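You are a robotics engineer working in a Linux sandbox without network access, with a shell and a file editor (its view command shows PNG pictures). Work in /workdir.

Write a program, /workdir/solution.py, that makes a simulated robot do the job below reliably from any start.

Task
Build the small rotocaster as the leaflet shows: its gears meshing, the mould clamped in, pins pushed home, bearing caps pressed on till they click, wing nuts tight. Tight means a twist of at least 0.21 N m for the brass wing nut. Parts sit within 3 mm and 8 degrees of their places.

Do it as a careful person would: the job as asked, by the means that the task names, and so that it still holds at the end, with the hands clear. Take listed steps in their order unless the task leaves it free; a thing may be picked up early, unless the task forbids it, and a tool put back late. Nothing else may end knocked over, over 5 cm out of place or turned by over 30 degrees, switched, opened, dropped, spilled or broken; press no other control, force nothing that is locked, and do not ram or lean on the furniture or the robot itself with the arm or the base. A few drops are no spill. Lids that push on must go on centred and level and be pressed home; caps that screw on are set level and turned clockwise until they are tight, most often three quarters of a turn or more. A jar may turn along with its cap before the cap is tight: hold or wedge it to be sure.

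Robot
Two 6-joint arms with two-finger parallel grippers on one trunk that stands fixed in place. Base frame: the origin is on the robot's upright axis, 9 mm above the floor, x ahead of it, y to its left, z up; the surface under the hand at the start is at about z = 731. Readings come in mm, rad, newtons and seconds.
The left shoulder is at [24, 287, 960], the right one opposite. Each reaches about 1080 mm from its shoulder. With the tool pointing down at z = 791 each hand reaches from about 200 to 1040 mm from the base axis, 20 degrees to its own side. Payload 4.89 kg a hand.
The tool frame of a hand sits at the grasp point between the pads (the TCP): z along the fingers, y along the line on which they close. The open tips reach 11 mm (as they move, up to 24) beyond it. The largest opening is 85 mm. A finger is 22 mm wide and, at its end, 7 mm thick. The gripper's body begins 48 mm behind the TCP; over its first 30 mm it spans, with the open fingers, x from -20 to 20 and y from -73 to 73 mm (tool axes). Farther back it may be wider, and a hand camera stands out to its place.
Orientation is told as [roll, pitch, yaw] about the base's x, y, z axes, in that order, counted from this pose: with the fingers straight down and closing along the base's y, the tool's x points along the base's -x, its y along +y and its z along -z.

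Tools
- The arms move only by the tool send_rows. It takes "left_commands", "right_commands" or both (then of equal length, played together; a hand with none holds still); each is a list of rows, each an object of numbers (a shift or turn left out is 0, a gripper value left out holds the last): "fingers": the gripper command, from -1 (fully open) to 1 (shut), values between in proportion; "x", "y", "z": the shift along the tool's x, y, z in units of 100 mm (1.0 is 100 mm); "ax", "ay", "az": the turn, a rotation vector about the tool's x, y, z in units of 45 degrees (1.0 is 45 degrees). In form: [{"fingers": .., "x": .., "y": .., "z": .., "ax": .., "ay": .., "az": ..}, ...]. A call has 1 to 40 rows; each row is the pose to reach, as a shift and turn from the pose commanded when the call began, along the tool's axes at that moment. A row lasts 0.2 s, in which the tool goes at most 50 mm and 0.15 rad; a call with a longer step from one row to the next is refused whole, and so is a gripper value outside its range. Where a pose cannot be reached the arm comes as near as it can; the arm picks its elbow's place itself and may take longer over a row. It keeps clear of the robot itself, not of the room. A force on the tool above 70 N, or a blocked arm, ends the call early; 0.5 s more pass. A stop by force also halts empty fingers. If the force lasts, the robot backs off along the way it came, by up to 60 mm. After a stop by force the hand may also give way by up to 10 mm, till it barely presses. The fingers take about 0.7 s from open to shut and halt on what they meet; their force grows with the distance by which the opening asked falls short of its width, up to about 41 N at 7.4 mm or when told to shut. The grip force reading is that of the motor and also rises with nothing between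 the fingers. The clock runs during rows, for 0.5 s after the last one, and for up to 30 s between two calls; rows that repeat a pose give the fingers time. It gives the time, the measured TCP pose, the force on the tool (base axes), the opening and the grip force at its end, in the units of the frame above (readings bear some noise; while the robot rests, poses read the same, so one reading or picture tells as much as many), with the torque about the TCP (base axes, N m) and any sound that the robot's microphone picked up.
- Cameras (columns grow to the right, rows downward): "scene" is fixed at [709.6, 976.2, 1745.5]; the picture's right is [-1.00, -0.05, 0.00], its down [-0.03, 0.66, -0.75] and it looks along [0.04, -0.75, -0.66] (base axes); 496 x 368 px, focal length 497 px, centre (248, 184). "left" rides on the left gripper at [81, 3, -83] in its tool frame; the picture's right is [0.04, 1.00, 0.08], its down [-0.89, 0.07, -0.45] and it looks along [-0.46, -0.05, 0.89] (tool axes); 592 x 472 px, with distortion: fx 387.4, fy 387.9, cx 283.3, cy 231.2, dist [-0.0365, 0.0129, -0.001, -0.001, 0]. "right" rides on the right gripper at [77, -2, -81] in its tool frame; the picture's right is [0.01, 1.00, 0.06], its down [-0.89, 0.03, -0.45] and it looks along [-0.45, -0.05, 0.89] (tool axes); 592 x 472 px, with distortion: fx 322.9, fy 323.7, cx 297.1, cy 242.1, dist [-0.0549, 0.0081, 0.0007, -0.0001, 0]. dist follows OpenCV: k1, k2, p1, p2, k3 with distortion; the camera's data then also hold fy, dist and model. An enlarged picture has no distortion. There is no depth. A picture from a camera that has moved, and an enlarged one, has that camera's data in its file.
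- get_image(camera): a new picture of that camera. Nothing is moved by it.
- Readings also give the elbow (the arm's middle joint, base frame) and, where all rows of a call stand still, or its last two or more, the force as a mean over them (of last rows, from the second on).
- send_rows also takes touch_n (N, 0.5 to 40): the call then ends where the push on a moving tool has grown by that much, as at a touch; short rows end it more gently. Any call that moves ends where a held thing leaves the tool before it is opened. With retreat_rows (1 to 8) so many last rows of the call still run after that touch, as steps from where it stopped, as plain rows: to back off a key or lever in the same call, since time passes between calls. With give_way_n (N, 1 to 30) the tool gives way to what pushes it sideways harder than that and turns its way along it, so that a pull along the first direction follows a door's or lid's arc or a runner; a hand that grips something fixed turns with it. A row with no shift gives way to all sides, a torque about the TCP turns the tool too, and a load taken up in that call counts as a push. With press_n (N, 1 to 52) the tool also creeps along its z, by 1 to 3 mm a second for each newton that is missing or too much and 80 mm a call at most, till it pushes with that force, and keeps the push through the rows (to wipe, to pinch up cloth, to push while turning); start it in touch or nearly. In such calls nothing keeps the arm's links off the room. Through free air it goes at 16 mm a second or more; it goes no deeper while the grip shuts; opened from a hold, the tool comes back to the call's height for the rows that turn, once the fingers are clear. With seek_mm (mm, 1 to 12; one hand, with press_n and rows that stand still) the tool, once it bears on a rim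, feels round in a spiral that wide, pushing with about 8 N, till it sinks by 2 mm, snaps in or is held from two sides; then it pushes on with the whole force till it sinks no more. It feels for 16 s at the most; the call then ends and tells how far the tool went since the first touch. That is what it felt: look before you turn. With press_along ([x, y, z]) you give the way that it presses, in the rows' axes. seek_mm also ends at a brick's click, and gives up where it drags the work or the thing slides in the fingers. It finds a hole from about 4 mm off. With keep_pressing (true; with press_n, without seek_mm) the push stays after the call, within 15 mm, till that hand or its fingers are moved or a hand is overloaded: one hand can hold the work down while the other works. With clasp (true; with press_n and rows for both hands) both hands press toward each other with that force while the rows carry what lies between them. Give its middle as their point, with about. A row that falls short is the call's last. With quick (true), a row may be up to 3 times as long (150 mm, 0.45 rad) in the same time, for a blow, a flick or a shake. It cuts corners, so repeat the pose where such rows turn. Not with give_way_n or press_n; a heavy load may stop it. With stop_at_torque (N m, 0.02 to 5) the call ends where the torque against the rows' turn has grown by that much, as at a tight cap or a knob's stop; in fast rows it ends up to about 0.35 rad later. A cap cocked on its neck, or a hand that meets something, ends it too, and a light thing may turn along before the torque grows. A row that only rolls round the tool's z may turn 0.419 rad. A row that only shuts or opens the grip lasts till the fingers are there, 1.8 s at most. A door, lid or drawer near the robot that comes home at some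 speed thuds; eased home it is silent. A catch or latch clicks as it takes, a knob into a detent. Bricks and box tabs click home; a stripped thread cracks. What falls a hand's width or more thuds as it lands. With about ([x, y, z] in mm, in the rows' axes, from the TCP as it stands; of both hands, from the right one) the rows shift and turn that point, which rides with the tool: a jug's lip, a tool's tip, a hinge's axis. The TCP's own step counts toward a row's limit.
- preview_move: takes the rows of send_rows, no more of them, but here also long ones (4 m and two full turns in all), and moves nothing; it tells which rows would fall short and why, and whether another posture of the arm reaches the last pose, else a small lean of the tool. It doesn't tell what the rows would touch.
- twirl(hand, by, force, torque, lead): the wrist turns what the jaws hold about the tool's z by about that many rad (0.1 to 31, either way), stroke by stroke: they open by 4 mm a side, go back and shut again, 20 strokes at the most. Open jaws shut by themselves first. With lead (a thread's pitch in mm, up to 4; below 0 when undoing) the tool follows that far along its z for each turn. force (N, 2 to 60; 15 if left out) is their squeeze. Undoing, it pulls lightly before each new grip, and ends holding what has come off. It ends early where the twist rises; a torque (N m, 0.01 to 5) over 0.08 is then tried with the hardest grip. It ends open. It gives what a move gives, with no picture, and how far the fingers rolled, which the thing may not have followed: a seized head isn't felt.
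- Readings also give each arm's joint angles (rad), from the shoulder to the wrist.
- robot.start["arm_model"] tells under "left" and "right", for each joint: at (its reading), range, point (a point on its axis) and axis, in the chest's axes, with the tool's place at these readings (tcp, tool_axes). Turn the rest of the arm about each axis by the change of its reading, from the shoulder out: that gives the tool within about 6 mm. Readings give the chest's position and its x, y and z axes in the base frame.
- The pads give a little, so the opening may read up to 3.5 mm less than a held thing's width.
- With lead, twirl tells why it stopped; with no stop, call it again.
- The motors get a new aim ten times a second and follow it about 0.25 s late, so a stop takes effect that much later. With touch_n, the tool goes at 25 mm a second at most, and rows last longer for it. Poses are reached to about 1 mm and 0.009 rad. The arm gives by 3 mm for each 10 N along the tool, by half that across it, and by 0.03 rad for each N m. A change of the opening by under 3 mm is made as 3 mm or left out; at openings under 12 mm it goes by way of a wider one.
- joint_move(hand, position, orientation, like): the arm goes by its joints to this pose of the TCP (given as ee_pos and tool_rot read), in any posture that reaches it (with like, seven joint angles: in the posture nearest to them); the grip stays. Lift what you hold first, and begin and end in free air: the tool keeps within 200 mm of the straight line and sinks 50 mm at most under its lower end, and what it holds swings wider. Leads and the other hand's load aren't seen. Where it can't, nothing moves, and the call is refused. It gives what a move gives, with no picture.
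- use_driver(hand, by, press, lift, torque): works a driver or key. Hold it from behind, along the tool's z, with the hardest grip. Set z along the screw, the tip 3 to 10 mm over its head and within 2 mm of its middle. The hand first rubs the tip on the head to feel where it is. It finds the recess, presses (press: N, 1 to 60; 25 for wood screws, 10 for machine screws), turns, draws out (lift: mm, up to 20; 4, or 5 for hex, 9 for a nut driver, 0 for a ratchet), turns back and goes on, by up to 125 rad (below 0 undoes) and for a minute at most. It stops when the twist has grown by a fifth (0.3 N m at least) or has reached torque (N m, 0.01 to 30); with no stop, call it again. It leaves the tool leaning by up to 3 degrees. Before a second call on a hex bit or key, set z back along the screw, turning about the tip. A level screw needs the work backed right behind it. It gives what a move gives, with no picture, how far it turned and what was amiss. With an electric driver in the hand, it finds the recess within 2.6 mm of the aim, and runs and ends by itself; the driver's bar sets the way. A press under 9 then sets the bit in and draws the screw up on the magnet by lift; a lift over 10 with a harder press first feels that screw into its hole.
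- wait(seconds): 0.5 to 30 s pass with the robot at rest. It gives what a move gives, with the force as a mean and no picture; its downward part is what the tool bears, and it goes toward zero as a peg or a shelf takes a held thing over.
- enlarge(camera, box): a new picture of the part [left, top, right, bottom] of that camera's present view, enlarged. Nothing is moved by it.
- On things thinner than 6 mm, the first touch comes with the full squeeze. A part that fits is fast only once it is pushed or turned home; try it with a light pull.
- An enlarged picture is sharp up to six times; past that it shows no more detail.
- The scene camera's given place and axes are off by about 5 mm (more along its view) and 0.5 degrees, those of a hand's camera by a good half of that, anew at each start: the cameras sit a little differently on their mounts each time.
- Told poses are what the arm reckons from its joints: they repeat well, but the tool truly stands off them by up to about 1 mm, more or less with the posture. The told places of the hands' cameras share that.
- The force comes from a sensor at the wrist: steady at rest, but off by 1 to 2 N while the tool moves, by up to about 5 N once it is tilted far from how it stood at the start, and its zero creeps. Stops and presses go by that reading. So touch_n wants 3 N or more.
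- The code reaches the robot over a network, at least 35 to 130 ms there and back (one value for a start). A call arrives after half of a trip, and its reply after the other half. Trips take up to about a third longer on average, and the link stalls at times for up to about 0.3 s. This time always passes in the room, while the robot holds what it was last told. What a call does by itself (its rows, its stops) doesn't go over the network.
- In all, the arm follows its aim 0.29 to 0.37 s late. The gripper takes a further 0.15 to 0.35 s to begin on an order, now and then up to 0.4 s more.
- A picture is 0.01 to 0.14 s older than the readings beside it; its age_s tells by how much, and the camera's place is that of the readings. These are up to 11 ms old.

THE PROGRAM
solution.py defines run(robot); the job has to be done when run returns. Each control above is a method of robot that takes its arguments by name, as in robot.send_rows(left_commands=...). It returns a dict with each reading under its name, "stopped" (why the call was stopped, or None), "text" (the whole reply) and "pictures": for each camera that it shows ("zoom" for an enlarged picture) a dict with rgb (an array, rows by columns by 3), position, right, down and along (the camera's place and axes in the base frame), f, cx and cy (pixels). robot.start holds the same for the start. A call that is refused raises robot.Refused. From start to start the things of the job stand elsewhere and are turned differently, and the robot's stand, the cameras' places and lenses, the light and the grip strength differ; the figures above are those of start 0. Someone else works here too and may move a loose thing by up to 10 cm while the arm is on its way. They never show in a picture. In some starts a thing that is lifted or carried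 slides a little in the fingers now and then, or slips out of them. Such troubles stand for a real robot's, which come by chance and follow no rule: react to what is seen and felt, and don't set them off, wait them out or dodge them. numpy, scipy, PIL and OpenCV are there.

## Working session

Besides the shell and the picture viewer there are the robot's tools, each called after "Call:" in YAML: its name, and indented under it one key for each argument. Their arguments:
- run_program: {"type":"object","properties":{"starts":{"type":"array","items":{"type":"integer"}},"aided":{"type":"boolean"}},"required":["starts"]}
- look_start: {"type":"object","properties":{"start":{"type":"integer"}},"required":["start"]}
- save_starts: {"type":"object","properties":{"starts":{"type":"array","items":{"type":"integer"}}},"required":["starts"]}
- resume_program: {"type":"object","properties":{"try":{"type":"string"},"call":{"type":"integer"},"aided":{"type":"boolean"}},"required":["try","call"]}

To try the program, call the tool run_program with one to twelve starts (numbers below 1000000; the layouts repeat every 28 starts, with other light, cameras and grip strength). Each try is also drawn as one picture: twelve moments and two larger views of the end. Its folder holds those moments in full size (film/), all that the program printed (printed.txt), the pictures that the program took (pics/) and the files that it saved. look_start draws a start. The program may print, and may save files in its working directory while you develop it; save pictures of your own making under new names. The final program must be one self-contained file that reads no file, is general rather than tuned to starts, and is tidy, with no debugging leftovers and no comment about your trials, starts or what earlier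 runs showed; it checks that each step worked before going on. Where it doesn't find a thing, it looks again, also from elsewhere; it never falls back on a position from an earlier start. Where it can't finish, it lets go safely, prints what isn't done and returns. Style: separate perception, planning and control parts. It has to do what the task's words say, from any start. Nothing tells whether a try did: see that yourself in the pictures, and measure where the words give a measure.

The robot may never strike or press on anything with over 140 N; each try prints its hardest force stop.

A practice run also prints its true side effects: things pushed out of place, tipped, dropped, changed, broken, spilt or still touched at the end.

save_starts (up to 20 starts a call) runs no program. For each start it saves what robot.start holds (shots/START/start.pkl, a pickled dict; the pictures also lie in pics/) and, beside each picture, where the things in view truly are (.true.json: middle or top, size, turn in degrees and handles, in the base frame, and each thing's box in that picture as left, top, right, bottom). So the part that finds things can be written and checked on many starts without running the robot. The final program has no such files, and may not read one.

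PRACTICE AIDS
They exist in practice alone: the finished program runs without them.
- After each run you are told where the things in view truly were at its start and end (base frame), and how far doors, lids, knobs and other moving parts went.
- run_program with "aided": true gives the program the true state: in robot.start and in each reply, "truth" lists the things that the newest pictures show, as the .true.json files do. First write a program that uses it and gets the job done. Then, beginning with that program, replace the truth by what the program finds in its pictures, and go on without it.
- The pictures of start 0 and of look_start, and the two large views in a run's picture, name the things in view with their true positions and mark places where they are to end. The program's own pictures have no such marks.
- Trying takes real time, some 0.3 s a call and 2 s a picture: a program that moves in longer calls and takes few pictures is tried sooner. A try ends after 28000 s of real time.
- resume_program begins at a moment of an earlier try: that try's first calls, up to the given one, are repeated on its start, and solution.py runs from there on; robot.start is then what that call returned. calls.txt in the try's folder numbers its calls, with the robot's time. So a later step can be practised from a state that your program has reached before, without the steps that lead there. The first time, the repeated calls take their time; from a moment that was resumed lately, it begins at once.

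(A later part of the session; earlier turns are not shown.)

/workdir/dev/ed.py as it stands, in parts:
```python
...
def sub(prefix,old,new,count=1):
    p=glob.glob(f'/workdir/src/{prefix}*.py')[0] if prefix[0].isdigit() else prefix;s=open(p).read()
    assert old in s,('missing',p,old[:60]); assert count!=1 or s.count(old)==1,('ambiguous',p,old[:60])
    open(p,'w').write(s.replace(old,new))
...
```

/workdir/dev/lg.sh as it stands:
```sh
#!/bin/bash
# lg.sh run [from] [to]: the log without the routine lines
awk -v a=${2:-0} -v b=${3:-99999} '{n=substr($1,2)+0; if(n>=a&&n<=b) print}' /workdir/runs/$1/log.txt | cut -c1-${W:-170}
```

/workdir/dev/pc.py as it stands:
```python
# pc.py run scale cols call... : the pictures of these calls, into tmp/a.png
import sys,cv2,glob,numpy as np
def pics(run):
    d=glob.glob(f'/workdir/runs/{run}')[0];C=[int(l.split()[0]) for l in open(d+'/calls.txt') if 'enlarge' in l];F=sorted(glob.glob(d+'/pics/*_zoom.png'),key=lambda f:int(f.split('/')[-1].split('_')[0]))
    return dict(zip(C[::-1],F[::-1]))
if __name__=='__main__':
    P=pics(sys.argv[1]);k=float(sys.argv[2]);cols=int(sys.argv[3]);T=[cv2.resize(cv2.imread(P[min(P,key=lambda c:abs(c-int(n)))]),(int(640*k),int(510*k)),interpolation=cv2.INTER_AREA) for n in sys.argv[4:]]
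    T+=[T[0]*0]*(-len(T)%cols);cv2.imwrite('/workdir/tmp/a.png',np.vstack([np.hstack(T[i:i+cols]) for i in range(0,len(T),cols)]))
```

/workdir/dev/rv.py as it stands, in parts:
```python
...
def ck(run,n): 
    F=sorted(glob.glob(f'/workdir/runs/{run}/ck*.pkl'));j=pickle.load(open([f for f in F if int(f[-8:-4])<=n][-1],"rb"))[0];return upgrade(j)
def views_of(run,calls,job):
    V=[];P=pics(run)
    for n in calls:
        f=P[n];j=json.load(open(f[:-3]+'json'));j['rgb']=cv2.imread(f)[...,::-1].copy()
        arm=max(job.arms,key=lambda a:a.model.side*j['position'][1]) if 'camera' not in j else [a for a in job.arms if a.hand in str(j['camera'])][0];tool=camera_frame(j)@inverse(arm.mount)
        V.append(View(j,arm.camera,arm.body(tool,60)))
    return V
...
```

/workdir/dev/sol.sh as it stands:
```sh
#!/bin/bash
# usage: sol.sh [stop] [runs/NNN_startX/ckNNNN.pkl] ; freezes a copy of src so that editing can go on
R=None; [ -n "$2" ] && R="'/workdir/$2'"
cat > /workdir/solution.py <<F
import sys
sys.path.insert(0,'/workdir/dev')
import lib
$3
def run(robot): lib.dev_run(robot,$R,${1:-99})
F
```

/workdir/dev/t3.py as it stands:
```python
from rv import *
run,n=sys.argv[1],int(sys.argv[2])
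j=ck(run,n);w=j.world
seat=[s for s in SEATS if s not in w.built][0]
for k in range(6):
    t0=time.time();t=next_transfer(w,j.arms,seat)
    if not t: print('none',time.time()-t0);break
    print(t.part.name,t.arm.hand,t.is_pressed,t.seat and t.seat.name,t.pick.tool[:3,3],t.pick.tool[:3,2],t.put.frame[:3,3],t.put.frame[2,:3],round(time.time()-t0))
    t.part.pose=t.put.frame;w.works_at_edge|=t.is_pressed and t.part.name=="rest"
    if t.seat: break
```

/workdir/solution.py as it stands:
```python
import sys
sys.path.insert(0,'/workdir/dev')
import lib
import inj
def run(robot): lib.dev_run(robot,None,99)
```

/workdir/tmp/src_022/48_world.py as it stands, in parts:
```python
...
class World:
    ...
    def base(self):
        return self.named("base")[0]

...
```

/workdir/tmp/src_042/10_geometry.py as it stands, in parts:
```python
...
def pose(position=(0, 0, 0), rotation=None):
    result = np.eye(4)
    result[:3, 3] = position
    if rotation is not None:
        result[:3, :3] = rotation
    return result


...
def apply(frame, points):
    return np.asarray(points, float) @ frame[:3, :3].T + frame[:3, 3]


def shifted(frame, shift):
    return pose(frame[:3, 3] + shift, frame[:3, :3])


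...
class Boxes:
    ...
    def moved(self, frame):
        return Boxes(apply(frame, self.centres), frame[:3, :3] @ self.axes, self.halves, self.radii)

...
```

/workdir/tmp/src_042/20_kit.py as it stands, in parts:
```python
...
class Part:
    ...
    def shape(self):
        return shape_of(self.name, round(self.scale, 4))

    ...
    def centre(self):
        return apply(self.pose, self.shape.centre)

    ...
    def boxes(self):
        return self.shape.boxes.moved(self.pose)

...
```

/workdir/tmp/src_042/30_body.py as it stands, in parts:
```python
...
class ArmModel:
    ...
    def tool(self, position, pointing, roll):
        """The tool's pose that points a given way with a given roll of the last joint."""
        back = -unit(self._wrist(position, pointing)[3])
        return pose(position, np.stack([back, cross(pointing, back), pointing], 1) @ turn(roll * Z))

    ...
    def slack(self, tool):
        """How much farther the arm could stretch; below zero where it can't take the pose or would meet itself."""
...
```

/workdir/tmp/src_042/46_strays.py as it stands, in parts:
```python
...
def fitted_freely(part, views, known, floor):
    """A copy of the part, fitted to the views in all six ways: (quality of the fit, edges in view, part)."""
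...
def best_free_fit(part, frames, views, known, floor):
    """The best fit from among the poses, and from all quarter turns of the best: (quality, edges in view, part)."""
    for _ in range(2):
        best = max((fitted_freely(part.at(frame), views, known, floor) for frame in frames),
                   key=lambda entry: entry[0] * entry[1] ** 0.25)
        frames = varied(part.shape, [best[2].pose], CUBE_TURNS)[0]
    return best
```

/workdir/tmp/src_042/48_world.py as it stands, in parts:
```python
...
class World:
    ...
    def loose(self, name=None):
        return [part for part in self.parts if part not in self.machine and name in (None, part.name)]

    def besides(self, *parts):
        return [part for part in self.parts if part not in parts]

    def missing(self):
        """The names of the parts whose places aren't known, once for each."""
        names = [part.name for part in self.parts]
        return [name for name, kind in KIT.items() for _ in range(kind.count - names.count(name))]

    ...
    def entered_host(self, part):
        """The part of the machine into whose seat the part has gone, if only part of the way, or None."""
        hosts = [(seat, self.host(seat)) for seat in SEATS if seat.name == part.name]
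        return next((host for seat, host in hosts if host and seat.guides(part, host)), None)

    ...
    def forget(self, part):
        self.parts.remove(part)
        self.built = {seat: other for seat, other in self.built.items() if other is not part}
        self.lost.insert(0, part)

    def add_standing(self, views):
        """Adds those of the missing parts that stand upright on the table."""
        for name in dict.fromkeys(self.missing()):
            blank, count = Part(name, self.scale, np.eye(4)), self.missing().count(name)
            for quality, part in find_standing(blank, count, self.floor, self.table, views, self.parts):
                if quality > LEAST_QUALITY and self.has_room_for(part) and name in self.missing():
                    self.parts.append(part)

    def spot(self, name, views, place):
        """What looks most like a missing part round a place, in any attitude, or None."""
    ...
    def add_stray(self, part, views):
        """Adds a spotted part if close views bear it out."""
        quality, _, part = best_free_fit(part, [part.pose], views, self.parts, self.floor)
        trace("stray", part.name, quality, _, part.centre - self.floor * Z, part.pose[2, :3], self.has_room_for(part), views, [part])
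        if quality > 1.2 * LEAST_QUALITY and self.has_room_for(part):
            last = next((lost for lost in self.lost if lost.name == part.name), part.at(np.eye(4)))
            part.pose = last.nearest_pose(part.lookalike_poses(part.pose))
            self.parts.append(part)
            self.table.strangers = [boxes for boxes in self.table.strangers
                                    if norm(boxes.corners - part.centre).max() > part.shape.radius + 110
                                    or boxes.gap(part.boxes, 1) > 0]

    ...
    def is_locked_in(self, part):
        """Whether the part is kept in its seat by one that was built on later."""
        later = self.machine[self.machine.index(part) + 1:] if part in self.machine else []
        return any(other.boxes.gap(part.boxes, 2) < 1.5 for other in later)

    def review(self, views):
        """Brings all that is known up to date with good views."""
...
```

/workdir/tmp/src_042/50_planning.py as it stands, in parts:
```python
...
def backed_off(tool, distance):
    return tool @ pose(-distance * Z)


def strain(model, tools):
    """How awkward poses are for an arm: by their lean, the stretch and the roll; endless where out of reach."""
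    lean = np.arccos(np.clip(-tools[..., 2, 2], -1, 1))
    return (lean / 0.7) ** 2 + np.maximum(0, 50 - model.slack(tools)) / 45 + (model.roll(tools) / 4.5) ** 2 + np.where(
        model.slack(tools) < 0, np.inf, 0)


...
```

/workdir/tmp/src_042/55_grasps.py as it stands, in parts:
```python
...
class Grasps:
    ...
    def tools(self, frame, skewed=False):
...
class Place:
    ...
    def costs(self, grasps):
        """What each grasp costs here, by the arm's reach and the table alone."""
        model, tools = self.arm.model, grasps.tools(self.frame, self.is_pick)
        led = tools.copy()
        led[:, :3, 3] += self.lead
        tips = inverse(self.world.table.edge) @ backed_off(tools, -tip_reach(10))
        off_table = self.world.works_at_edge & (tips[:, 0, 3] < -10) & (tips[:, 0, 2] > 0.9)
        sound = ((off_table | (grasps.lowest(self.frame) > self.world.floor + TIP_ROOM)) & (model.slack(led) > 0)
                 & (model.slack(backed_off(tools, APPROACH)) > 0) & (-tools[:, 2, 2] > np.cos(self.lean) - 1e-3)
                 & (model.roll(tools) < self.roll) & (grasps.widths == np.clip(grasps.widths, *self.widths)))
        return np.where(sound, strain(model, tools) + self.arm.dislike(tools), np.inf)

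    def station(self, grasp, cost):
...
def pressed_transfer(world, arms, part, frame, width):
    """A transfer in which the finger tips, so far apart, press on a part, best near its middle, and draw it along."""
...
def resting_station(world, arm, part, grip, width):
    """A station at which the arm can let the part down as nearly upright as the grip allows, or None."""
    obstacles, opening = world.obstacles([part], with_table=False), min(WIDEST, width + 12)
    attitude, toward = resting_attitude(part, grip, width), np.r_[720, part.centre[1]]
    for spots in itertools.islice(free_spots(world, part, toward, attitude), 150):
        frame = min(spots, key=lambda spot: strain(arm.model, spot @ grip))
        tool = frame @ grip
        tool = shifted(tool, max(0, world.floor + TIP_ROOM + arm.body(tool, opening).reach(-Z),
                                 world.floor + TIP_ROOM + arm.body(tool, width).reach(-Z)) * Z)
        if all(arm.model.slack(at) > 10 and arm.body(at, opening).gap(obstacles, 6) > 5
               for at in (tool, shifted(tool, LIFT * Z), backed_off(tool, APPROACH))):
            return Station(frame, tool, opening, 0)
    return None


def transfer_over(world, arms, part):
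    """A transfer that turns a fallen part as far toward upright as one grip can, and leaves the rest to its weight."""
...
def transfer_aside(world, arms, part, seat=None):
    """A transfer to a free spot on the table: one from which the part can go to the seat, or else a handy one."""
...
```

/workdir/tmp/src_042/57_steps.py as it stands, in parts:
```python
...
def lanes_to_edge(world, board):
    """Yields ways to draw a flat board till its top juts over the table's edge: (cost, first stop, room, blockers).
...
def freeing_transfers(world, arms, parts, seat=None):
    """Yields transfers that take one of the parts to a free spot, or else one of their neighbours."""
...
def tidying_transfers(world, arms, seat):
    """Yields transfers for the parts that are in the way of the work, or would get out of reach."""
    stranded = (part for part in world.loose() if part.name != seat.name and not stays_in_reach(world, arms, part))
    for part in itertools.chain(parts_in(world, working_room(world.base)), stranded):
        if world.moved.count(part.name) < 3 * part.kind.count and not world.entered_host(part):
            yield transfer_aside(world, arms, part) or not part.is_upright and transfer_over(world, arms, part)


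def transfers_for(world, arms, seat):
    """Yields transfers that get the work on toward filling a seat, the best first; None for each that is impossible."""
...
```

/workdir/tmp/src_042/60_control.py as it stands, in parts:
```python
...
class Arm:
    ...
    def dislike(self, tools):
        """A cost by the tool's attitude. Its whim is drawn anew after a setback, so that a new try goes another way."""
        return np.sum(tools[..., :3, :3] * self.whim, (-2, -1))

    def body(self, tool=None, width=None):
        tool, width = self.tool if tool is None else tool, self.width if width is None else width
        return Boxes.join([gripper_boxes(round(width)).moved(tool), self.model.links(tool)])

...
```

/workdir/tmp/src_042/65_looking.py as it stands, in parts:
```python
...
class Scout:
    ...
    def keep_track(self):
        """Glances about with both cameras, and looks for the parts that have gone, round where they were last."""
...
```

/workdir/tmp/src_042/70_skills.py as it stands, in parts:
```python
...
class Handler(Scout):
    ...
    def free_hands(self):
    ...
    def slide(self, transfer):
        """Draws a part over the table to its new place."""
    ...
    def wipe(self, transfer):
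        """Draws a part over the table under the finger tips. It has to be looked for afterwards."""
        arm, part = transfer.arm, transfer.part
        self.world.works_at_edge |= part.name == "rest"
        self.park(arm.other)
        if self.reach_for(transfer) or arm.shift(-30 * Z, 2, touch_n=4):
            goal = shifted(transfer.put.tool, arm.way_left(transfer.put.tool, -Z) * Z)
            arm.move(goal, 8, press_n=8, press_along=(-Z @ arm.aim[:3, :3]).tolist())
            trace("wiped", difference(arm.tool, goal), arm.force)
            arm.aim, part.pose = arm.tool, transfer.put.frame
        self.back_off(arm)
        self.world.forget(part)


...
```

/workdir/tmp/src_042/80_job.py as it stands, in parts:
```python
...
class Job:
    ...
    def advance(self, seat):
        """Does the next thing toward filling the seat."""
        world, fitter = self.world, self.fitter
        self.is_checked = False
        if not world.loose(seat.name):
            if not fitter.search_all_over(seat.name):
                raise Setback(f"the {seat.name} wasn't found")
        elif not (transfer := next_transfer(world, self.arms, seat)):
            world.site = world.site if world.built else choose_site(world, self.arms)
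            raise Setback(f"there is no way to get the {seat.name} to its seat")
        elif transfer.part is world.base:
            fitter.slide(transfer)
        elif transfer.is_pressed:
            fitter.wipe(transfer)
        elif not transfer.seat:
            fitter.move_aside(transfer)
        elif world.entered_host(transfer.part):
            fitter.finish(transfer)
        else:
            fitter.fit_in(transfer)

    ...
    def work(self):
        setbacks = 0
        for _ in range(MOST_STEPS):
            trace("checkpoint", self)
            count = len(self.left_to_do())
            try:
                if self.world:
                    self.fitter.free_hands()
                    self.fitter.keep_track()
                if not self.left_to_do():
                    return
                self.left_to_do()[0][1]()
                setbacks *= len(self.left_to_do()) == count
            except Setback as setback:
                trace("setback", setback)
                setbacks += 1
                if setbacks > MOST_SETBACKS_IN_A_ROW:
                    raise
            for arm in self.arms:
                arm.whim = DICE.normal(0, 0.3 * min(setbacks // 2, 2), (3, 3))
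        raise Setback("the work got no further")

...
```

```bash
cd /workdir/dev && cat ../src/60_control.py; cat ../src/50_planning.py | sed -n 1,100p
```

```text
# ======================================================================================================================
# Control: the arms
# ======================================================================================================================

MOST_ROWS = 40


def steps_between(start, goal, shift=ROW_SHIFT, angle=ROW_TURN):
    """Poses, one to a row, on the straight way from the start to the goal."""
    way = difference(goal, start)
    count = int(max(norm(way[:3]) / shift, norm(way[3:]) / angle)) + 1
    return [between(start, goal, (k + 1) / count) for k in range(count)]


class Arm:
    """One arm with its gripper and its camera. The aim is its commanded pose, the tool its measured one."""

    def __init__(self, rig, hand):
        self.rig, self.hand = rig, hand
        self.model = ArmModel(hand, rig.robot.start)
        self.held, self.hold, self.dropped = None, None, None
        self.whim = np.zeros((3, 3))
        self.read(rig.robot.start)
        self.aim = self.tool
        self.camera = Camera()
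        self.lens = View(rig.robot.start["pictures"][hand], self.camera, None)
        self.mount = inverse(self.tool) @ self.lens.told

    def read(self, reply):
        self.tool = tool_down(reply[f"{self.hand}_ee_pos"], *reply[f"{self.hand}_tool_rot"])
        self.width = reply[f"{self.hand}_width"]
        self.force = np.array(reply.get(f"{self.hand}_mean force", reply[f"{self.hand}_wrist_force"]))
        self.torque = np.array(reply[f"{self.hand}_wrist_torque"])
        self.carry_along()

    def carry_along(self):
        if self.held:
            self.held.pose = self.tool @ self.hold

    def take(self, part):
        """Notes that the part, as it now stands, rides with the tool."""
        self.held, self.hold = part, inverse(self.tool) @ part.pose

    @property
    def roll(self):
        return self.model.roll(self.tool)

    @property
    def other(self):
        return next(arm for arm in self.rig.arms if arm is not self)

    @property
    def eye(self):
        return (self.tool @ self.mount)[:3, 3]

    def faces(self, point):
        """Whether the point is near the middle of the camera's view."""
        return unit(apply(inverse(self.tool @ self.mount), point))[2] > 0.99

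    def dislike(self, tools):
        """A cost by the tool's attitude. Its whim is drawn anew after a setback, so that a new try goes another way."""
        return np.sum(tools[..., :3, :3] * self.whim, (-2, -1))

    def body(self, tool=None, width=None):
        tool, width = self.tool if tool is None else tool, self.width if width is None else width
        return Boxes.join([gripper_boxes(round(width)).moved(tool), self.model.links(tool)])

    def rows(self, poses, opening=None):
        rows = []
        for frame in poses:
            step = inverse(self.aim) @ frame
            values = np.r_[step[:3, 3] / 100, turn_vector(step[:3, :3]) / (45 * DEG)]
            rows.append(dict(zip(("x", "y", "z", "ax", "ay", "az"), values.tolist())))
            if opening is not None:
                rows[-1]["fingers"] = float(np.clip(1 - 2 * opening / WIDEST, -1, 1))
        return rows

    def follow(self, poses, opening=None, rest=0, **options):
        """Goes through the poses, one to a row, and rests for some rows. Tells why it was stopped, if it was."""
        return self.rig.follow({self: poses + poses[-1:] * rest}, opening, **options)

    def move(self, goal, speed=ROW_SHIFT, **options):
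        """Takes the aim straight to the goal, at so many mm a row."""
        return self.follow(steps_between(self.aim, goal, speed, min(ROW_TURN, speed / 150)), **options)

    def steer(self, goal, speed=15, rest=2, **options):
        """Takes the measured tool, which must be at rest, straight to the goal."""
        self.aim = self.tool
        return self.move(goal, speed, rest=rest, **options)

    def settle(self, goal, point, way, tolerance=0.3):
        """Steers to the goal, and comes anew till a point in the tool's frame is true across the way.

        The arm leaves out very small changes and lands a little differently each time.
        """
        self.steer(goal)
        for count in range(8):
            off = difference(goal, self.tool, point)[:3]
            if norm(cross(off, way)) < tolerance * (1 + count / 8):
                break
            aim = shifted(self.aim, 0.6 * off)
            self.follow([shifted(aim, 2 - 3 * way)] * 2 + [aim], rest=1)

    def way_left(self, home, way):
        return way @ difference(home, self.tool)[:3]

    def advance(self, home, way, beyond, **options):
        """Goes slowly along a way, without any change across it, to a little beyond a pose."""
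        return self.shift(way * (self.way_left(home, way) + beyond), 2, **options)

    def align(self, home, way):
        """Takes the tool onto the line along which it goes home, no deeper than it is."""
        self.steer(shifted(home, -self.way_left(home, way) * way), 5)

    def press(self, way, force, **options):
        """Lets the tool creep along a way till it pushes with a force."""
        self.follow([self.aim] * 5, press_n=force, press_along=(way @ self.aim[:3, :3]).tolist(), **options)
        trace("seek", self.rig.robot.text)
        self.aim = self.tool

    def push(self, home, way, force, until=None):
        """Pushes home ever harder, up to a force or till a sound is heard, and eases off. Tells if it was heard."""
        free, heard = self.force, bool(until) and until in self.rig.heard
        for _ in range(30):
            load = free - self.force
            if heard or load @ way > force or self.way_left(home, way) < -7:
                break
            give = 0.1 * cross(way, cross(way, load))
            self.shift(way * np.clip(0.4 * (force - load @ way), 1.5, 5) + give, 3, rest=1)
            heard = bool(until) and until in self.rig.heard
        trace("pushed", free - self.force, heard)
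        for _ in range(8):
            if (load := (free - self.force) @ way) > 6:
                self.shift(-0.27 * load * way, 5, rest=1)
        return heard

    def draw(self, way, force):
        """Pulls the held part along a way, with no more than a force, and tells whether it came along."""
        start = self.aim
        trace("mark", self.force)
        if stopped := self.shift(way, 10, touch_n=force):
            self.move(start, 10, rest=1)
        trace("drawn", Counted.mark - self.force, bool(stopped))
        return not stopped

    def spin(self, angle, speed, **options):
        """Rolls the tool about its own axis, by so many rad a row."""
        angles = np.linspace(0, angle, int(np.ceil(abs(angle) / speed)) + 1)[1:]
        return self.follow([self.aim @ pose(rotation=turn(step * Z)) for step in angles], **options)

    def shift(self, way, speed=15, **options):
        return self.move(shifted(self.aim, way), speed, **options)

    def set_fingers(self, opening):
        return self.follow([self.aim] * 2, opening)

    def look(self, points=None, margin=12.0):
        """A view of all that the camera sees, or one enlarged about the given points."""
        low, high = np.zeros(2), self.lens.size
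        if points is not None:
            local = apply(inverse(self.tool @ self.mount @ self.camera.frame), points)
            scale = self.lens.focal / np.maximum(local[:, 2:], 20)
            low, high = (np.clip(pick((local[:, :2] + way * margin) * scale, 0) + self.lens.middle, 0, self.lens.size)
                         for pick, way in ((np.min, -1), (np.max, 1)))
            half = self.lens.size * max(*((high - low) / self.lens.size), 1 / 6) / 2
            middle = np.clip((low + high) / 2, half, self.lens.size - half)
            low, high = middle - half, middle + half
        reply = self.rig.robot.enlarge(camera=self.hand, box=[round(float(v)) for v in (*low, *high)])
        picture = reply["pictures"]["zoom"]
        self.tool = camera_frame(picture) @ inverse(self.mount)
        self.carry_along()
        return View(picture, self.camera, Boxes.join([arm.body() for arm in self.rig.arms]))


class Rig:
    """The robot with its two arms."""

    def __init__(self, robot):
        self.robot = robot
        self.arms = [Arm(self, hand) for hand in HANDS]
        self.heard = ""

    def call(self, control, **arguments):
        try:
            reply = getattr(self.robot, control)(**arguments)
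        except self.robot.Refused as refusal:
            raise Setback(f"the robot refused a move: {refusal}") from refusal
        for arm in self.arms:
            arm.read(reply)
        self.heard = reply["text"].partition("heard:")[2]
        trace("reply", reply["stopped"], self.heard, reply["text"])
        for arm in self.arms:
            if arm.held and (arm.width < 2 or f"({arm.hand} hand): the held thing left" in reply["text"]):
                arm.held, arm.dropped, arm.aim = None, arm.held, arm.tool
                raise Setback(f"the {arm.dropped.name} has slipped out of the fingers")
        return reply["stopped"] or ("out of reach" if "out of reach" in reply["text"] else None)

    def follow(self, ways, opening=None, **options):
        """Plays the arms' lists of poses together."""
        length = max(map(len, ways.values()))
        for first in range(0, length, MOST_ROWS):
            pieces = {arm: (way + way[-1:] * (length - len(way)))[first:first + MOST_ROWS] for arm, way in ways.items()}
            stopped = self.call("send_rows", **options,
                                **{f"{arm.hand}_commands": arm.rows(piece, opening) for arm, piece in pieces.items()})
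            for arm, piece in pieces.items():
                arm.aim = arm.tool if stopped else piece[-1]
            if stopped:
                return stopped
        return None
# ======================================================================================================================
# Planning: ways for the arms, and places to look from
# ======================================================================================================================

ROW_SHIFT, ROW_TURN = 45.0, 0.135
MARGIN = 18.0


def glide(model, start, goal):
    """Poses, one to a row, along which the tool's place, its pointing and the last joint all change evenly."""
    ends = np.array([np.r_[tool[:3, 3], tool[:3, 2], model.roll(tool)] for tool in (start, goal)])
    count = int(norm(goal[:3, 3] - start[:3, 3]) / ROW_SHIFT) + 1
    while True:
        poses = [model.tool(state[:3], unit(state[3:6]), state[6]) for state in np.linspace(*ends, count + 1)]
        widest = max(norm(difference(a, b)[3:]) for a, b in itertools.pairwise(poses))
        if widest < ROW_TURN or count > 150:
            return poses[1:]
        count = int(count * widest / ROW_TURN) + 1


def within_reach(model, tool):
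    """The pose, drawn in toward the arm's root as far as it takes to reach it."""
    pointing, roll, inward = tool[:3, 2], model.roll(tool), unit((model.root - tool[:3, 3]) * (1, 1, 0))
    for _ in range(20):
        if model.slack(tool) < 8:
            tool = model.tool(tool[:3, 3] + 12 * inward, pointing, roll)
    return tool


def backed_off(tool, distance):
    return tool @ pose(-distance * Z)


def strain(model, tools):
    """How awkward poses are for an arm: by their lean, the stretch and the roll; endless where out of reach."""
    lean = np.arccos(np.clip(-tools[..., 2, 2], -1, 1))
    return (lean / 0.7) ** 2 + np.maximum(0, 50 - model.slack(tools)) / 45 + (model.roll(tools) / 4.5) ** 2 + np.where(
        model.slack(tools) < 0, np.inf, 0)


class Surroundings:
    """What one arm has to keep clear of."""

    def __init__(self, world, arm):
        self.arm, self.table = arm, world.table
        self.boxes = Boxes.join([world.obstacles([arm.held]), arm.other.body().grown(20)])

    def gap(self, tool, width=None):
        """The room about the arm and its load at a pose; below zero also where the pose is out of bounds."""
        arm = self.arm
        loads = [arm.held.at(tool @ arm.hold)] if arm.held else []
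        if arm.model.slack(tool) < -2 or tool[0, 3] < 330 or not all(self.table.holds(load.centre) for load in loads):
            return -np.inf
        return Boxes.join([arm.body(tool, width), *(load.boxes for load in loads)]).gap(self.boxes, MARGIN)

    def way_out(self, width):
        """Poses that lead the arm from where it stands to where it is free, with as little ado as will do."""
        start = self.arm.aim
        ways = [distance * unit(way) for distance in (0, 25, 50, 90)
                for way in (Z, -start[:3, 2], Z - X, Z + X, Z + Y, Z - Y)]
        way = next((way for way in ways if self.gap(shifted(start, way), width) > 0), ways[0])
        return [shifted(start, share * way) for share in np.linspace(0, 1, int(norm(way) / 10) + 1)]

    def route(self, goal, width=None, roundabout=True):
        """Poses, one to a row, that lead the arm to the goal and ease it in there, or None."""
        model, (*way_out, start) = self.arm.model, self.way_out(width)
        ends = [(tool[:3, 3], self.gap(tool, width)) for tool in (start, goal)]
        if ends[1][1] < 0.5:
            return None

        def is_clear(tool):
            needed = [max(gap, 0) - 1 + 0.12 * max(0, norm(tool[:3, 3] - end) - 40) for end, gap in ends]
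            return self.gap(tool, width) >= min(margin, *needed)

        for count, stops in enumerate(itertools.islice(self._detours(start, goal), 150 if roundabout else 9)):
            margin = np.interp(count, (40, 120), (MARGIN, 4))
            poses = [tool for a, b in itertools.pairwise([start, *stops, goal]) for tool in glide(model, a, b)]
            if all(map(is_clear, poses)) and all(is_clear(between(a, b, share)) for share in (1 / 3, 2 / 3)
                                                 for a, b in itertools.pairwise([start, *poses])):
                poses = [*way_out, start, *poses]
                return poses[1:-1] + [between(poses[-2], goal, share) for share in (0.55, 0.85, 1)]
        return None

    def _detours(self, start, goal):
        """Yields lists of poses to go by: none, ever higher ones, ones to the arm's own side, then random ones."""
        model, level = self.arm.model, max(start[2, 3], goal[2, 3])

        def over(outs, rise, spread=0):
            ups = [shifted(tool, np.r_[DICE.normal(0, spread, 2), max(0, level + rise - tool[2, 3])]) for tool in outs]
            stops = [outs[0], *(within_reach(model, tool) for tool in ups), outs[1]]
            return [tool for tool in stops if min(norm(difference(tool, end)) for end in (start, goal)) > 1]

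        yield []
        for rise, back in itertools.product((0, 50, 110, 180, 260), (0, 70)):
            yield over([backed_off(tool, back) for tool in (start, goal)], rise)
        for first, last, rise in itertools.product((200, 400, 0), (0, 250), (0, 90, 200)):
            yield over([shifted(start, first * model.side * Y), shifted(goal, last * model.side * Y)], rise)
        while True:
            outs = [shifted(tool, DICE.choice([0, 30, 100]) * DICE.normal((-0.5, model.side, 1), 1))
                    for tool in (start, goal)]
```

```bash
cd /workdir/dev && export OMP_NUM_THREADS=1 OPENBLAS_NUM_THREADS=1 && cat ed.py | head -30 && cat > /tmp/e1.py <<'E'
from ed import *
sub('55','''        return np.where(sound, strain(model, tools) + self.arm.dislike(tools), np.inf)
''','''        for frame in self.passes:
            sound &= model.slack(grasps.tools(frame)) > 0
        return np.where(sound, strain(model, tools) + self.arm.dislike(tools), np.inf)
''')
sub('55','''    """A station at which the arm can let the part down as nearly upright as the grip allows, or None."""
''','''    """A station at which the arm can let the part down as nearly upright as the grip allows, or None.

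    The part may sink onto a finger and trail after the hand, so it needs room on that side too.
    """
''')
sub('55','''        if all(arm.model.slack(at) > 10 and arm.body(at, opening).gap(obstacles, 6) > 5
               for at in (tool, shifted(tool, LIFT * Z), backed_off(tool, APPROACH))):
''','''        trailed = part.at(shifted(frame, -APPROACH * tool[:3, 2] * (1, 1, 0)))
        if trailed.boxes.gap(obstacles) > 12 and all(
                arm.model.slack(at) > 10 and arm.body(at, opening).gap(obstacles, 6) > 5
                for at in (tool, shifted(tool, LIFT * Z), backed_off(tool, APPROACH))):
''')
sub('48','''        """Adds a spotted part if close views bear it out."""
        quality, _, part = best_free_fit(part, [part.pose], views, self.parts, self.floor)
''','''        """Adds a spotted part if close views bear it out. A part that it seems to have knocked aside is forgotten."""
        quality, _, part = best_free_fit(part, [part.pose], views, self.parts, self.floor)
        for other in self.besides(self.base):
            if (quality > 2 * LEAST_QUALITY and other.boxes.gap(part.boxes, 1) < -3 and not self.is_locked_in(other)
                    and fitted_freely(other, views, [part, *self.besides(other)], self.floor)[0] < 0.6 * quality):
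                self.forget(other)
''')
sub('57','''            yield transfer_aside(world, arms, part) or not part.is_upright and transfer_over(world, arms, part)
''','''            yield transfer_aside(world, arms, part) or not part.is_upright and transfer_over(world, arms, part)
            if part.boxes.gap(world.base.boxes) < 8:
                yield from freeing_transfers(world, arms, [part])
''')
sub('70','''        self.world.works_at_edge |= part.name == "rest"
''','''        self.world.moved.append(part.name)
        self.world.works_at_edge |= part.name == "rest"
''')
sub('80','''            fitter.slide(transfer)
''','''            if not any(map(fitter.search_all_over, world.missing())):
                fitter.slide(transfer)
''')
E
PYTHONPATH=. python3 /tmp/e1.py; python3 t3.py 042_start159 217; cat > t2.py <<'E'
from rv import *
j=ck('042_start164',437);w=j.world
for a in j.arms:
    if a.dropped: w.forget(a.dropped)
V=views_of('042_start164',[443,445,447],j);w.review(V);p=w.spot('rest',V,w.lost[0].centre)
V=views_of('042_start164',[449,451,453],j)
o=[q for q in w.parts if q.name=='rest'][0];print(o.boxes.gap(p.boxes,1),fitted_freely(o,V,[p,*w.besides(o)],w.floor)[:2])
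w.add_stray(p,V);print([q.name for q in w.lost],len(w.built),w.missing())
E
python3 t2.py
```

```text
import glob
def sub(prefix,old,new,count=1):
    p=glob.glob(f'/workdir/src/{prefix}*.py')[0] if prefix[0].isdigit() else prefix;s=open(p).read()
    assert old in s,('missing',p,old[:60]); assert count!=1 or s.count(old)==1,('ambiguous',p,old[:60])
    open(p,'w').write(s.replace(old,new))
def redef(prefix,head,new):
    """replace the def/class starting with head (incl. indentation) by new"""
    p=glob.glob(f'/workdir/src/{prefix}*.py')[0];L=open(p).read().split('\n')
    I=[i for i,l in enumerate(L) if l.startswith(head)];assert len(I)==1,(head,I);i=I[0];ind=len(head)-len(head.lstrip());j=i+1
    while j<len(L) and (not L[j].strip() or len(L[j])-len(L[j].lstrip())>ind): j+=1
    while not L[j-1].strip(): j-=1
    if not new:
        while not L[i-1].strip(): i-=1
    L[i:j]=new.strip('\n').split('\n') if new else [];open(p,'w').write('\n'.join(L))
wing nut right True None [625.9   -2.05 791.42] [-0.37 -0.13 -0.92] [620.29 -74.07 747.13] [-0.   -0.02  1.  ] 1
wing nut right False None [618.2  -77.67 774.76] [ 0.08  0.15 -0.98] [ 635.   -125.    747.33] [0. 0. 1.] 0
upright right False upright [ 982.23 -104.54  854.8 ] [ 0.46 -0.18 -0.87] [731.49 -45.02 767.75] [-0. -0.  1.] 1
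[0] machine 0.56 2267 [-1.23 -0.67 -0.01  0.   -0.    0.  ]
[0] review outer frame 0.42 0.57 7.6
[0] review clamp bar 0.66 1.5 1.42
[0] review long cap 0.51 1.04 1.42
[0] review long cap 0.95 1.05 1.52
[0] review short cap 0.32 0.58 2.94
[0] review wing nut 0.36 0.53 3.9
[0] review inner frame 0.5 0.67 2.05
[0] review rest 0.25 1.42 3.97
[0] review pin 0.29 0.7 1.6
[0] spot rest 0.55 1.24 [750.29  91.26 771.96]
-5.86662747193909 (np.float64(0.3523477392212441), 1.1382978723404256)
[0] stray rest 0.61 1.53 [750.47  90.29  40.38] [ 0.95 -0.03 -0.31] True
['rest'] 5 []
```

```bash
cd /workdir && ls runs/042_start164/ck04* && dev/sol.sh 7 runs/042_start164/ck0437.pkl
```

```text
runs/042_start164/ck0428.pkl
runs/042_start164/ck0437.pkl
```

Call:
resume_program:
  try: "042_start164"
  call: 437

```text
start 164: the program ran to its end; ended at 1344 s after 256 calls; force stops 0; side effects: none; picture: runs/043_start164/film.png
truly, at the start (base frame, mm): caster base middle [882.0, 171.0, 758.0], turned -88.0 degrees; caster upright middle [1002.0, -68.0, 796.0], turned 47.0 degrees; locking pin middle [641.0, 313.0, 739.0], turned -87.0 degrees; loading rest middle [843.0, -164.0, 787.0], turned -24.0 degrees; caster upright middle [793.0, -315.0, 796.0], turned -84.0 degrees; locking pin middle [688.0, 248.0, 739.0], turned -90.0 degrees; loading rest middle [927.0, -177.0, 787.0], turned -13.0 degrees; outer frame middle [825.0, 484.0, 748.0], turned 2.0 degrees; inner frame middle [709.0, -119.0, 767.0], turned 138.0 degrees; trial mould middle [674.0, -323.0, 754.0], turned 95.0 degrees; clamp bar middle [657.0, 52.0, 736.0], turned 17.0 degrees; caster crank middle [952.0, 651.0, 741.0], turned 40.0 degrees; long bearing cap middle [732.0,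 283.0, 738.0], turned -179.0 degrees; long bearing cap middle [860.0, -48.0, 738.0], turned 91.0 degrees; short bearing cap middle [680.0, 650.0, 738.0], turned -130.0 degrees; short bearing cap middle [727.0, 215.0, 738.0], turned 94.0 degrees
truly, at the end (base frame, mm): caster base middle [748.0, 103.0, 758.0], turned -87.0 degrees; caster upright middle [741.0, 254.0, 816.0], turned 93.0 degrees; locking pin middle [739.0, 269.0, 771.0], turned 177.0 degrees; loading rest middle [911.0, 175.0, 787.0], turned 0.0 degrees; caster upright middle [756.0, -47.0, 816.0], turned 93.0 degrees; locking pin middle [758.0, -63.0, 771.0], turned 176.0 degrees; loading rest middle [751.0, 96.0, 760.0], turned 170.0 degrees; outer frame middle [825.0, 484.0, 748.0], turned 2.0 degrees; inner frame middle [779.0, -330.0, 767.0], turned 128.0 degrees; trial mould middle [674.0, -323.0, 754.0], turned 95.0 degrees; clamp bar middle [684.0, -150.0, 736.0], turned 60.0 degrees; caster crank middle [952.0, 651.0, 741.0], turned 40.0 degrees; long bearing cap middle [1036.0, 426.0, 738.0], turned -60.0 degrees; long bearing cap middle [660.0, -200.0, 738.0], turned -120.0 degrees; short bearing cap middle [680.0, 650.0, 738.0], turned -130.0 degrees; short bearing cap middle [1036.0, 351.0, 738.0], turned 60.0 degrees
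Stopped: there is no clear way for the left arm.
Not done: fit the rest, fit the rest, fit the outer frame, fit the long cap, fit the long cap, fit the inner frame, fit the short cap, fit the short cap, fit the mould, fit the clamp bar, fit the wing nut, fit the wing nut, tighten a wing nut, tighten a wing nut, fit the crank, check the machine.
calls 693 t 1344 real 862 setbacks 12
```

```bash
cd /workdir/dev && W=150 ./lg.sh 043_start164 425 900 | grep -vE "review|machine" | uniq -f1 | head -120
```

```text
[437] == built 5 t 0 real 480
[437] dropped rest [748.73  46.94 158.32]
[447] spot rest 0.91 1.16 [750.55  91.44 772.11]
[453] stray rest 0.96 1.07 [750.54  91.72  41.92] [ 0.97 -0.03 -0.26] True
[459] spot rest 0.82 1.31 [743.9  159.67 796.68]
[465] stray rest 0.8 1.31 [744.   159.82  66.58] [ 0.18  0.   -0.98] True
[471] grip rest left 0.14 0.07 0.0 10.37
[475] pushed [  0.6   -1.84 -14.89] False
[482] measure 92 r42 b96 u89 p80
[482] SETBACK the rest wasn't seen in its seat
[482] == built 4 t 950 real 571 rest
[491] gone pin 0.0 0.52
[491] spot rest 0.84 1.44 [744.67 158.13 796.81]
[497] stray rest 0.83 1.46 [744.67 158.43  66.34] [-0.13 -0.    0.99] True
[504] spot pin 0.79 1.39 [756.36 -66.31 771.7 ]
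[510] stray pin 0.72 1.25 [756.23 -65.99  40.8 ] [-0.03 -0.97 -0.26] True
[515] grip rest left 0.14 1.41 0.0 12.76
[516] drawn [-0.32 -1.83  3.31] False
[522] confirm rest 0.87
[522] == built 3 t 1043 real 650
[532] grip pin right 0.14 2.06 1.17 25.87
[536] pushed [-1.37 13.13 -0.19] False
[543] measure 83 p82 b83 u76
[543] seated pin [ 0.71  0.93 -1.47] [-14.81   2.12   1.47]
[543] == built 4 t 1088 real 682
[547] confirm rest 0.94
[550] grip rest left 0.14 0.83 0.0 20.23
[551] drawn [-0.11  0.09  2.63] False
[551] no route left 18.0 -2.87 [740.31 154.14 882.47]
[552] SETBACK there is no clear way for the left arm
[552] == built 4 t 1108 real 697
[553] stopped in row 8 (left hand): the held thing left the tool; the commanded pose is now the  
[553] SETBACK the rest has slipped out of the fingers
[553] == built 4 t 1109 real 698
[553] dropped rest [910.43 150.01  87.08]
[562] spot rest 0.97 1.5 [912.91 152.46 786.17]
[568] stray rest 0.92 1.52 [912.83 152.55  56.68] [ 0.  0. -1.] True
[570] confirm rest 0.93
[573] grip rest left 0.14 0.26 0.0 10.2
[574] drawn [ 0.06 -0.35  2.11] False
[574] no route left 18.0 -2.76 [742.07 154.22 883.06]
[574] SETBACK there is no clear way for the left arm
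[574] == built 4 t 1152 real 731
[580] confirm rest 0.93
[587] grip rest left 0.14 0.8 0.0 9.69
[588] drawn [ 0.15 -0.13  3.28] False
[588] no route left 18.0 -2.71 [746.81 154.48 883.06]
[588] SETBACK there is no clear way for the left arm
[588] == built 4 t 1172 real 748
[594] confirm rest 0.93
[601] grip rest left 0.14 -2.83 0.0 10.2
[602] drawn [ 0.6  -0.37  2.65] False
[602] no route left 18.0 -2.47 [747.1  154.68 883.06]
[602] SETBACK there is no clear way for the left arm
[602] == built 4 t 1197 real 763
[608] confirm rest 0.93
[612] confirm rest 0.94
[615] grip rest left 0.14 -0.13 0.0 19.88
[616] drawn [0.29 0.53 2.18] False
[616] no route left 18.0 -2.31 [740.42 154.68 882.48]
[616] SETBACK there is no clear way for the left arm
[616] == built 4 t 1222 real 779
[622] confirm rest 0.94
[626] confirm rest 0.93
[629] grip rest left 0.14 -2.13 0.0 9.57
[630] drawn [-0.16  0.77  2.36] False
[630] no route left 18.0 -2.88 [742.77 154.17 883.06]
[630] SETBACK there is no clear way for the left arm
[630] == built 4 t 1244 real 796
[636] confirm rest 0.93
[643] grip rest left 0.14 -2.98 0.0 0.53
[644] drawn [-0.8   0.32  2.05] False
[644] no route left 18.0 -2.87 [744.64 154.28 883.26]
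[644] SETBACK there is no clear way for the left arm
[644] == built 4 t 1264 real 810
[650] confirm rest 0.89
[654] confirm rest 0.93
[657] grip rest left 0.14 -0.11 0.0 10.03
[658] drawn [0.23 0.83 2.62] False
[658] no route left 18.0 -2.42 [747.13 154.49 883.06]
[658] SETBACK there is no clear way for the left arm
[658] == built 4 t 1285 real 824
[664] confirm rest 0.93
[671] grip rest left 0.14 -0.26 0.0 10.32
[672] drawn [-0.28 -0.14  1.67] False
[672] no route left 18.0 -2.48 [746.91 154.65 883.06]
[672] SETBACK there is no clear way for the left arm
[672] == built 4 t 1310 real 840
[678] confirm rest 0.93
[685] grip rest left 0.14 -0.72 0.0 10.43
[686] drawn [ 0.47 -0.35  1.76] False
[686] no route left 18.0 -2.57 [742.39 154.52 883.06]
[686] SETBACK there is no clear way for the left arm
[692] confirm rest 0.93
```

```bash
cd /workdir/dev && export OMP_NUM_THREADS=1 OPENBLAS_NUM_THREADS=1 && cat > t2.py <<'E'
from rv import *
for n in (482,574):
    j=ck('043_start164',n);w=j.world
    print(w.moved,w.table.edge[:3,3])
    p=min(w.loose('rest'),key=lambda p:p.centre[2])
    print(p.centre-w.floor*Z,p.pose[2,:3],p.boxes.gap(w.base.boxes))
    L=sorted(lanes_to_edge(w,p),key=lambda e:e[0]);print(len(L))
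    for c,stop,lane,bl in L[:8]:
        t0=time.time();print(c,apply(stop,p.shape.centre),stop[:3,2],[b.name for b in bl],bool(pressed_transfer(w,j.arms,p,stop,75)),time.time()-t0)
E
python3 t2.py;python3 pc.py 043_start164 .5 4 556 558 560 562
```

```text
['inner frame', 'inner frame', 'clamp bar', 'pin', 'long cap', 'long cap', 'short cap', 'wing nut', 'pin', 'pin', 'rest', 'rest'] [597.5  157.5  729.96]
[750.54  91.72  41.92] [-0.97 -0.03  0.26] -5.106353581158194
0
['inner frame', 'inner frame', 'clamp bar', 'pin', 'long cap', 'long cap', 'short cap', 'wing nut', 'pin', 'pin', 'rest', 'rest', 'rest'] [597.5  157.5  729.96]
[750.58  90.05  43.92] [-0.95 -0.03  0.3 ] -5.6332733162989985
0
```

View /workdir/tmp/a.png

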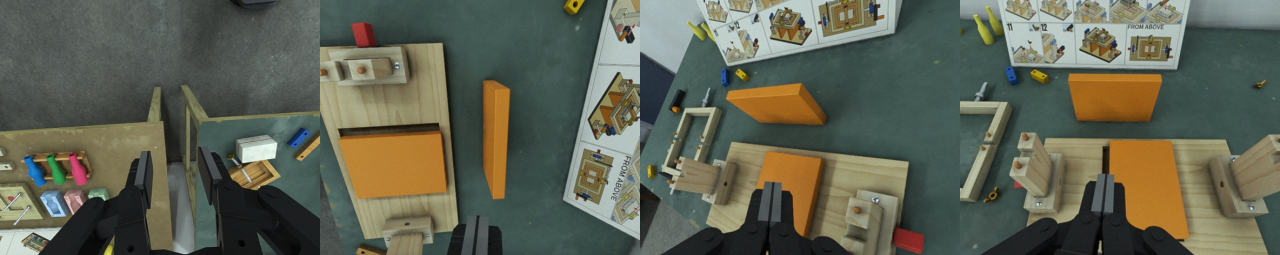

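```bash
cd /workdir && grep -h "seated pin" runs/04[012]_*/log.txt | sed 's/.*\] \[//; s/\]//' | awk '{printf "%s ", $1}'; echo; grep "seated pin" runs/042_start164/log.txt; sed -n 140,252p src/20_kit.py
```

```text
2.85 -13.7 -15.11 -17.78 -9.47 -2.24 14.92 -3.64 0.99 0.07 -2.74 13.45 15.36 -3.89 -0.42 -12.27 14.91 1.34 14.25 11.56 13. -11.4 12.57 18.9 -14.7 -13.49 1.56 -1.97 0.53 -6.88 12.81 -15.32 -13.95 -7.95 10.08 11.39 -7.27 16.36 -21.06 14.34 13.47 -0. -0.07 -13.32 14.17 -14.36 6.32 -19.6 -13.31 -1.8 3.05 -15.13 13.71 -12.98 -13.91 -15.42 15.17 14.4 -14.91 -13.3 -14.38 -14.98 -15.26 
[308] seated pin [ 0.76  1.03 -0.79] [-14.98   4.46   1.72]
[388] seated pin [ 0.95  0.92 -1.86] [-15.26   2.11   1.93]
        return apply(self.pose, self.shape.centre)

    @property
    def corners(self):
        return apply(self.pose, self.shape.corners)

    @property
    def boxes(self):
        return self.shape.boxes.moved(self.pose)

    @property
    def is_upright(self):
        return max(frame[2, 2] for frame in self.same_poses(self.pose)) > 0.98

    def at(self, frame):
        return replace(self, pose=frame)

    def turned(self, frame, rotation):
        """A pose of the part, turned about the middle of its main solid."""
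        middle = self.shape.solids[0].centre
        return frame @ pose(middle - rotation @ middle, rotation)

    def same_poses(self, frame):
        """The poses that are as good as the given one."""
        return [frame] + [self.turned(frame, rotation) for rotation in self.kind.alike]

    def lookalike_poses(self, frame):
        """The poses in which the part looks as it does in the given one."""
        return self.same_poses(frame) + self.same_poses(self.turned(frame, UPSIDE_DOWN)) * self.kind.hides_its_top

    def nearest_pose(self, frames):
        return max(frames, key=lambda frame: np.sum(frame[:3, :3] * self.pose[:3, :3]))

    def blocks(self, eye, points):
        """For each point, whether the part lies between it and the eye."""
        way, middle = points - eye, self.centre - eye
        near = norm(np.clip(way @ middle / dot(way, way), 0, 1)[:, None] * way - middle) < self.shape.radius
        if near.any():
            back = inverse(self.pose)
            near[near] = self.shape.blocks(apply(back, eye), apply(back, points[near]))
        return near


@dataclass(eq=False)
class Seat:
    """Where a part goes on its host, over what depth it is guided, and along which of its own axes it goes in.

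    The nose is the point of the part that goes in first. The backing is the point of the machine, in the base's
    frame, that has to be held against a level push. The play is how far the part may shift and turn once it is home.
    """
    name: str
    host: str
    position: tuple
    depth: float
    way: np.ndarray = field(default_factory=lambda: -Z)
    rotation: np.ndarray = field(default_factory=lambda: np.eye(3))
    nose: tuple = (0, 0, 0)
    backing: tuple = None
    play: tuple = (0.7, 0.7, 0.2, 0.015, 0.015, 0.02)

    def frame(self, host):
        return host.pose @ pose(np.multiply(self.position, host.scale), self.rotation)

    def poses(self, part, host):
        """The poses in which the part may go in; a nut may start at any angle."""
        if self.name == "wing nut":
            return [self.frame(host) @ pose(rotation=turn(angle * DEG * Z)) for angle in range(0, 360, 30)]
        return part.same_poses(self.frame(host))

    def direction(self, host):
        return self.frame(host)[:3, :3] @ self.way

    def mouth(self, host):
        return apply(self.frame(host), (self.nose - self.way * self.depth) * host.scale)

    def offset(self, part, host):
        """The part's shift and turn from its place, in the seat's axes."""
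        frame = self.frame(host)
        nearest = part.at(frame).nearest_pose(part.same_poses(part.pose))
        return difference(inverse(frame) @ nearest, np.eye(4))

    def excess(self, part, host):
        off = self.offset(part, host)
        return off - np.clip(off, np.negative(self.play), self.play)

    def holds(self, part, host, leeway=1.0):
        """Whether the part is home."""
        off = self.excess(part, host) / leeway
        return norm(cross(off[:3], self.way)) < 2 and -1.3 < off[:3] @ self.way < 4 and norm(off[3:]) < 5 * DEG

    def guides(self, part, host):
        """Whether the part has gone in, at least part of the way."""
        off = self.excess(part, host)
        return (norm(cross(off[:3], self.way)) < 2 + self.depth / 10 and abs(off[:3] @ self.way) < self.depth - 1
                and norm(cross(off[3:], self.way)) < 8 * DEG)


# The leaflet's steps, in its order.
SEATS = [
    *(Seat("upright", "base", (145 * s, 0, 20), 34, play=(0.7, 0.7, 0.1, 0.03, 0.03, 0.02)) for s in SIDES),
    *(Seat("pin", "base", (166 * s, 0, 41), 40, -X, rotation, (-40, 0, 0), (-166 * s, 0, 41), (0.5, 2, 2, 9, 0.1, 0.1))
      for s, rotation in zip(SIDES, (np.eye(3), HALF_TURN))),
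    *(Seat("rest", "base", (50 * s, 0, 9), 11, play=(0.7, 0.7, 0.1, 0.005, 0.06, 0.01)) for s in SIDES),
    Seat("outer frame", "base", (0, 0, 117.5), 16, play=(2.5, 1.5, 0.3, 0.03, 0.003, 0.01)),
    *(Seat("long cap", "upright", (0, 0, 116), 10) for s in SIDES),
    Seat("inner frame", "outer frame", (0, 0, 0), 21, play=(0.7, 1.5, 0.3, 0.005, 0.03, 0.01)),
    *(Seat("short cap", "outer frame", (0, -72 * s, 24), 10) for s in SIDES),
    Seat("mould", "inner frame", (0, 0, 6), 6, play=(1.2, 1.2, 0.1, 0.005, 0.005, 0.03)),
    Seat("clamp bar", "inner frame", (0, 0, 52), 19.4, play=(1, 1, 0.2, 0.02, 0.015, 0.02)),
    *(Seat("wing nut", "inner frame", (0, -47 * s, 64), 7.4, play=(0.3, 0.3, 0.7, 0.01, 0.01, 9)) for s in SIDES),
    Seat("crank", "outer frame", (156.5, 0, 12), 19.5, -X, backing=(-166, 0, 41), play=(0.5, 1, 1, 0.14, 0.04, 0.04)),
]
AXLE_SEAT = next(seat for seat in SEATS if seat.name == "outer frame")
```

```bash
cd /workdir/dev && export OMP_NUM_THREADS=1 OPENBLAS_NUM_THREADS=1 && cat > /tmp/e1.py <<'E'
from ed import *
sub('48','''    def add_standing(self, views):
''','''    def forget_strays(self):
        """Forgets the parts that have fallen over or lie at the base, so that they are looked for anew."""
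        for part in self.loose():
            if (not part.is_upright or part.boxes.gap(self.base.boxes) < 8) and not self.entered_host(part):
                self.forget(part)

    def add_standing(self, views):
''')
sub('80','''                    self.fitter.free_hands()
                    self.fitter.keep_track()
''','''                    self.fitter.free_hands()
                    if setbacks % 4 == 3:
                        self.world.forget_strays()
                    self.fitter.keep_track()
''')
E
PYTHONPATH=. python3 /tmp/e1.py; cd ..; ls runs/043_start164/ck05*;  dev/sol.sh 7 runs/043_start164/ck0574.pkl
```

```text
runs/043_start164/ck0522.pkl
runs/043_start164/ck0543.pkl
runs/043_start164/ck0552.pkl
runs/043_start164/ck0553.pkl
runs/043_start164/ck0574.pkl
runs/043_start164/ck0588.pkl
```

Call:
resume_program:
  try: "043_start164"
  call: 574

```text
start 164: the program ran to its end; ended at 1763 s after 296 calls; force stops 2, the hardest at 87 N; side effects: none; picture: runs/044_start164/film.png
truly, at the start (base frame, mm): caster base middle [882.0, 171.0, 758.0], turned -88.0 degrees; caster upright middle [1002.0, -68.0, 796.0], turned 47.0 degrees; locking pin middle [641.0, 313.0, 739.0], turned -87.0 degrees; loading rest middle [843.0, -164.0, 787.0], turned -24.0 degrees; caster upright middle [793.0, -315.0, 796.0], turned -84.0 degrees; locking pin middle [688.0, 248.0, 739.0], turned -90.0 degrees; loading rest middle [927.0, -177.0, 787.0], turned -13.0 degrees; outer frame middle [825.0, 484.0, 748.0], turned 2.0 degrees; inner frame middle [709.0, -119.0, 767.0], turned 138.0 degrees; trial mould middle [674.0, -323.0, 754.0], turned 95.0 degrees; clamp bar middle [657.0, 52.0, 736.0], turned 17.0 degrees; caster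 crank middle [952.0, 651.0, 741.0], turned 40.0 degrees; long bearing cap middle [732.0, 283.0, 738.0], turned -179.0 degrees; long bearing cap middle [860.0, -48.0, 738.0], turned 91.0 degrees; short bearing cap middle [680.0, 650.0, 738.0], turned -130.0 degrees; short bearing cap middle [727.0, 215.0, 738.0], turned 94.0 degrees
truly, at the end (base frame, mm): caster base middle [729.0, 47.0, 758.0], turned -96.0 degrees; caster upright middle [744.0, 198.0, 816.0], turned 84.0 degrees; locking pin middle [746.0, 213.0, 771.0], turned 168.0 degrees; loading rest middle [735.0, 99.0, 796.0], turned -96.0 degrees; caster upright middle [715.0, -103.0, 816.0], turned 85.0 degrees; locking pin middle [714.0, -118.0, 771.0], turned 168.0 degrees; loading rest middle [725.0, -5.0, 796.0], turned 84.0 degrees; outer frame middle [719.0, 59.0, 870.0], turned 84.0 degrees; inner frame middle [1036.0, -350.0, 767.0], turned 120.0 degrees; trial mould middle [935.0, -50.0, 754.0], turned 90.0 degrees; clamp bar middle [960.0, -202.0, 736.0], turned 0.0 degrees; caster crank middle [952.0, 651.0, 741.0], turned 40.0 degrees; long bearing cap middle [1036.0, 426.0, 738.0], turned -60.0 degrees; long bearing cap middle [661.0, -210.0, 738.0], turned -100.0 degrees; short bearing cap middle [1036.0, 351.0, 738.0], turned 60.0 degrees; brass wing nut middle [1035.0, -200.0, 738.0], turned 120.0 degrees
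calls 870 t 1763 real 672 setbacks 3
```

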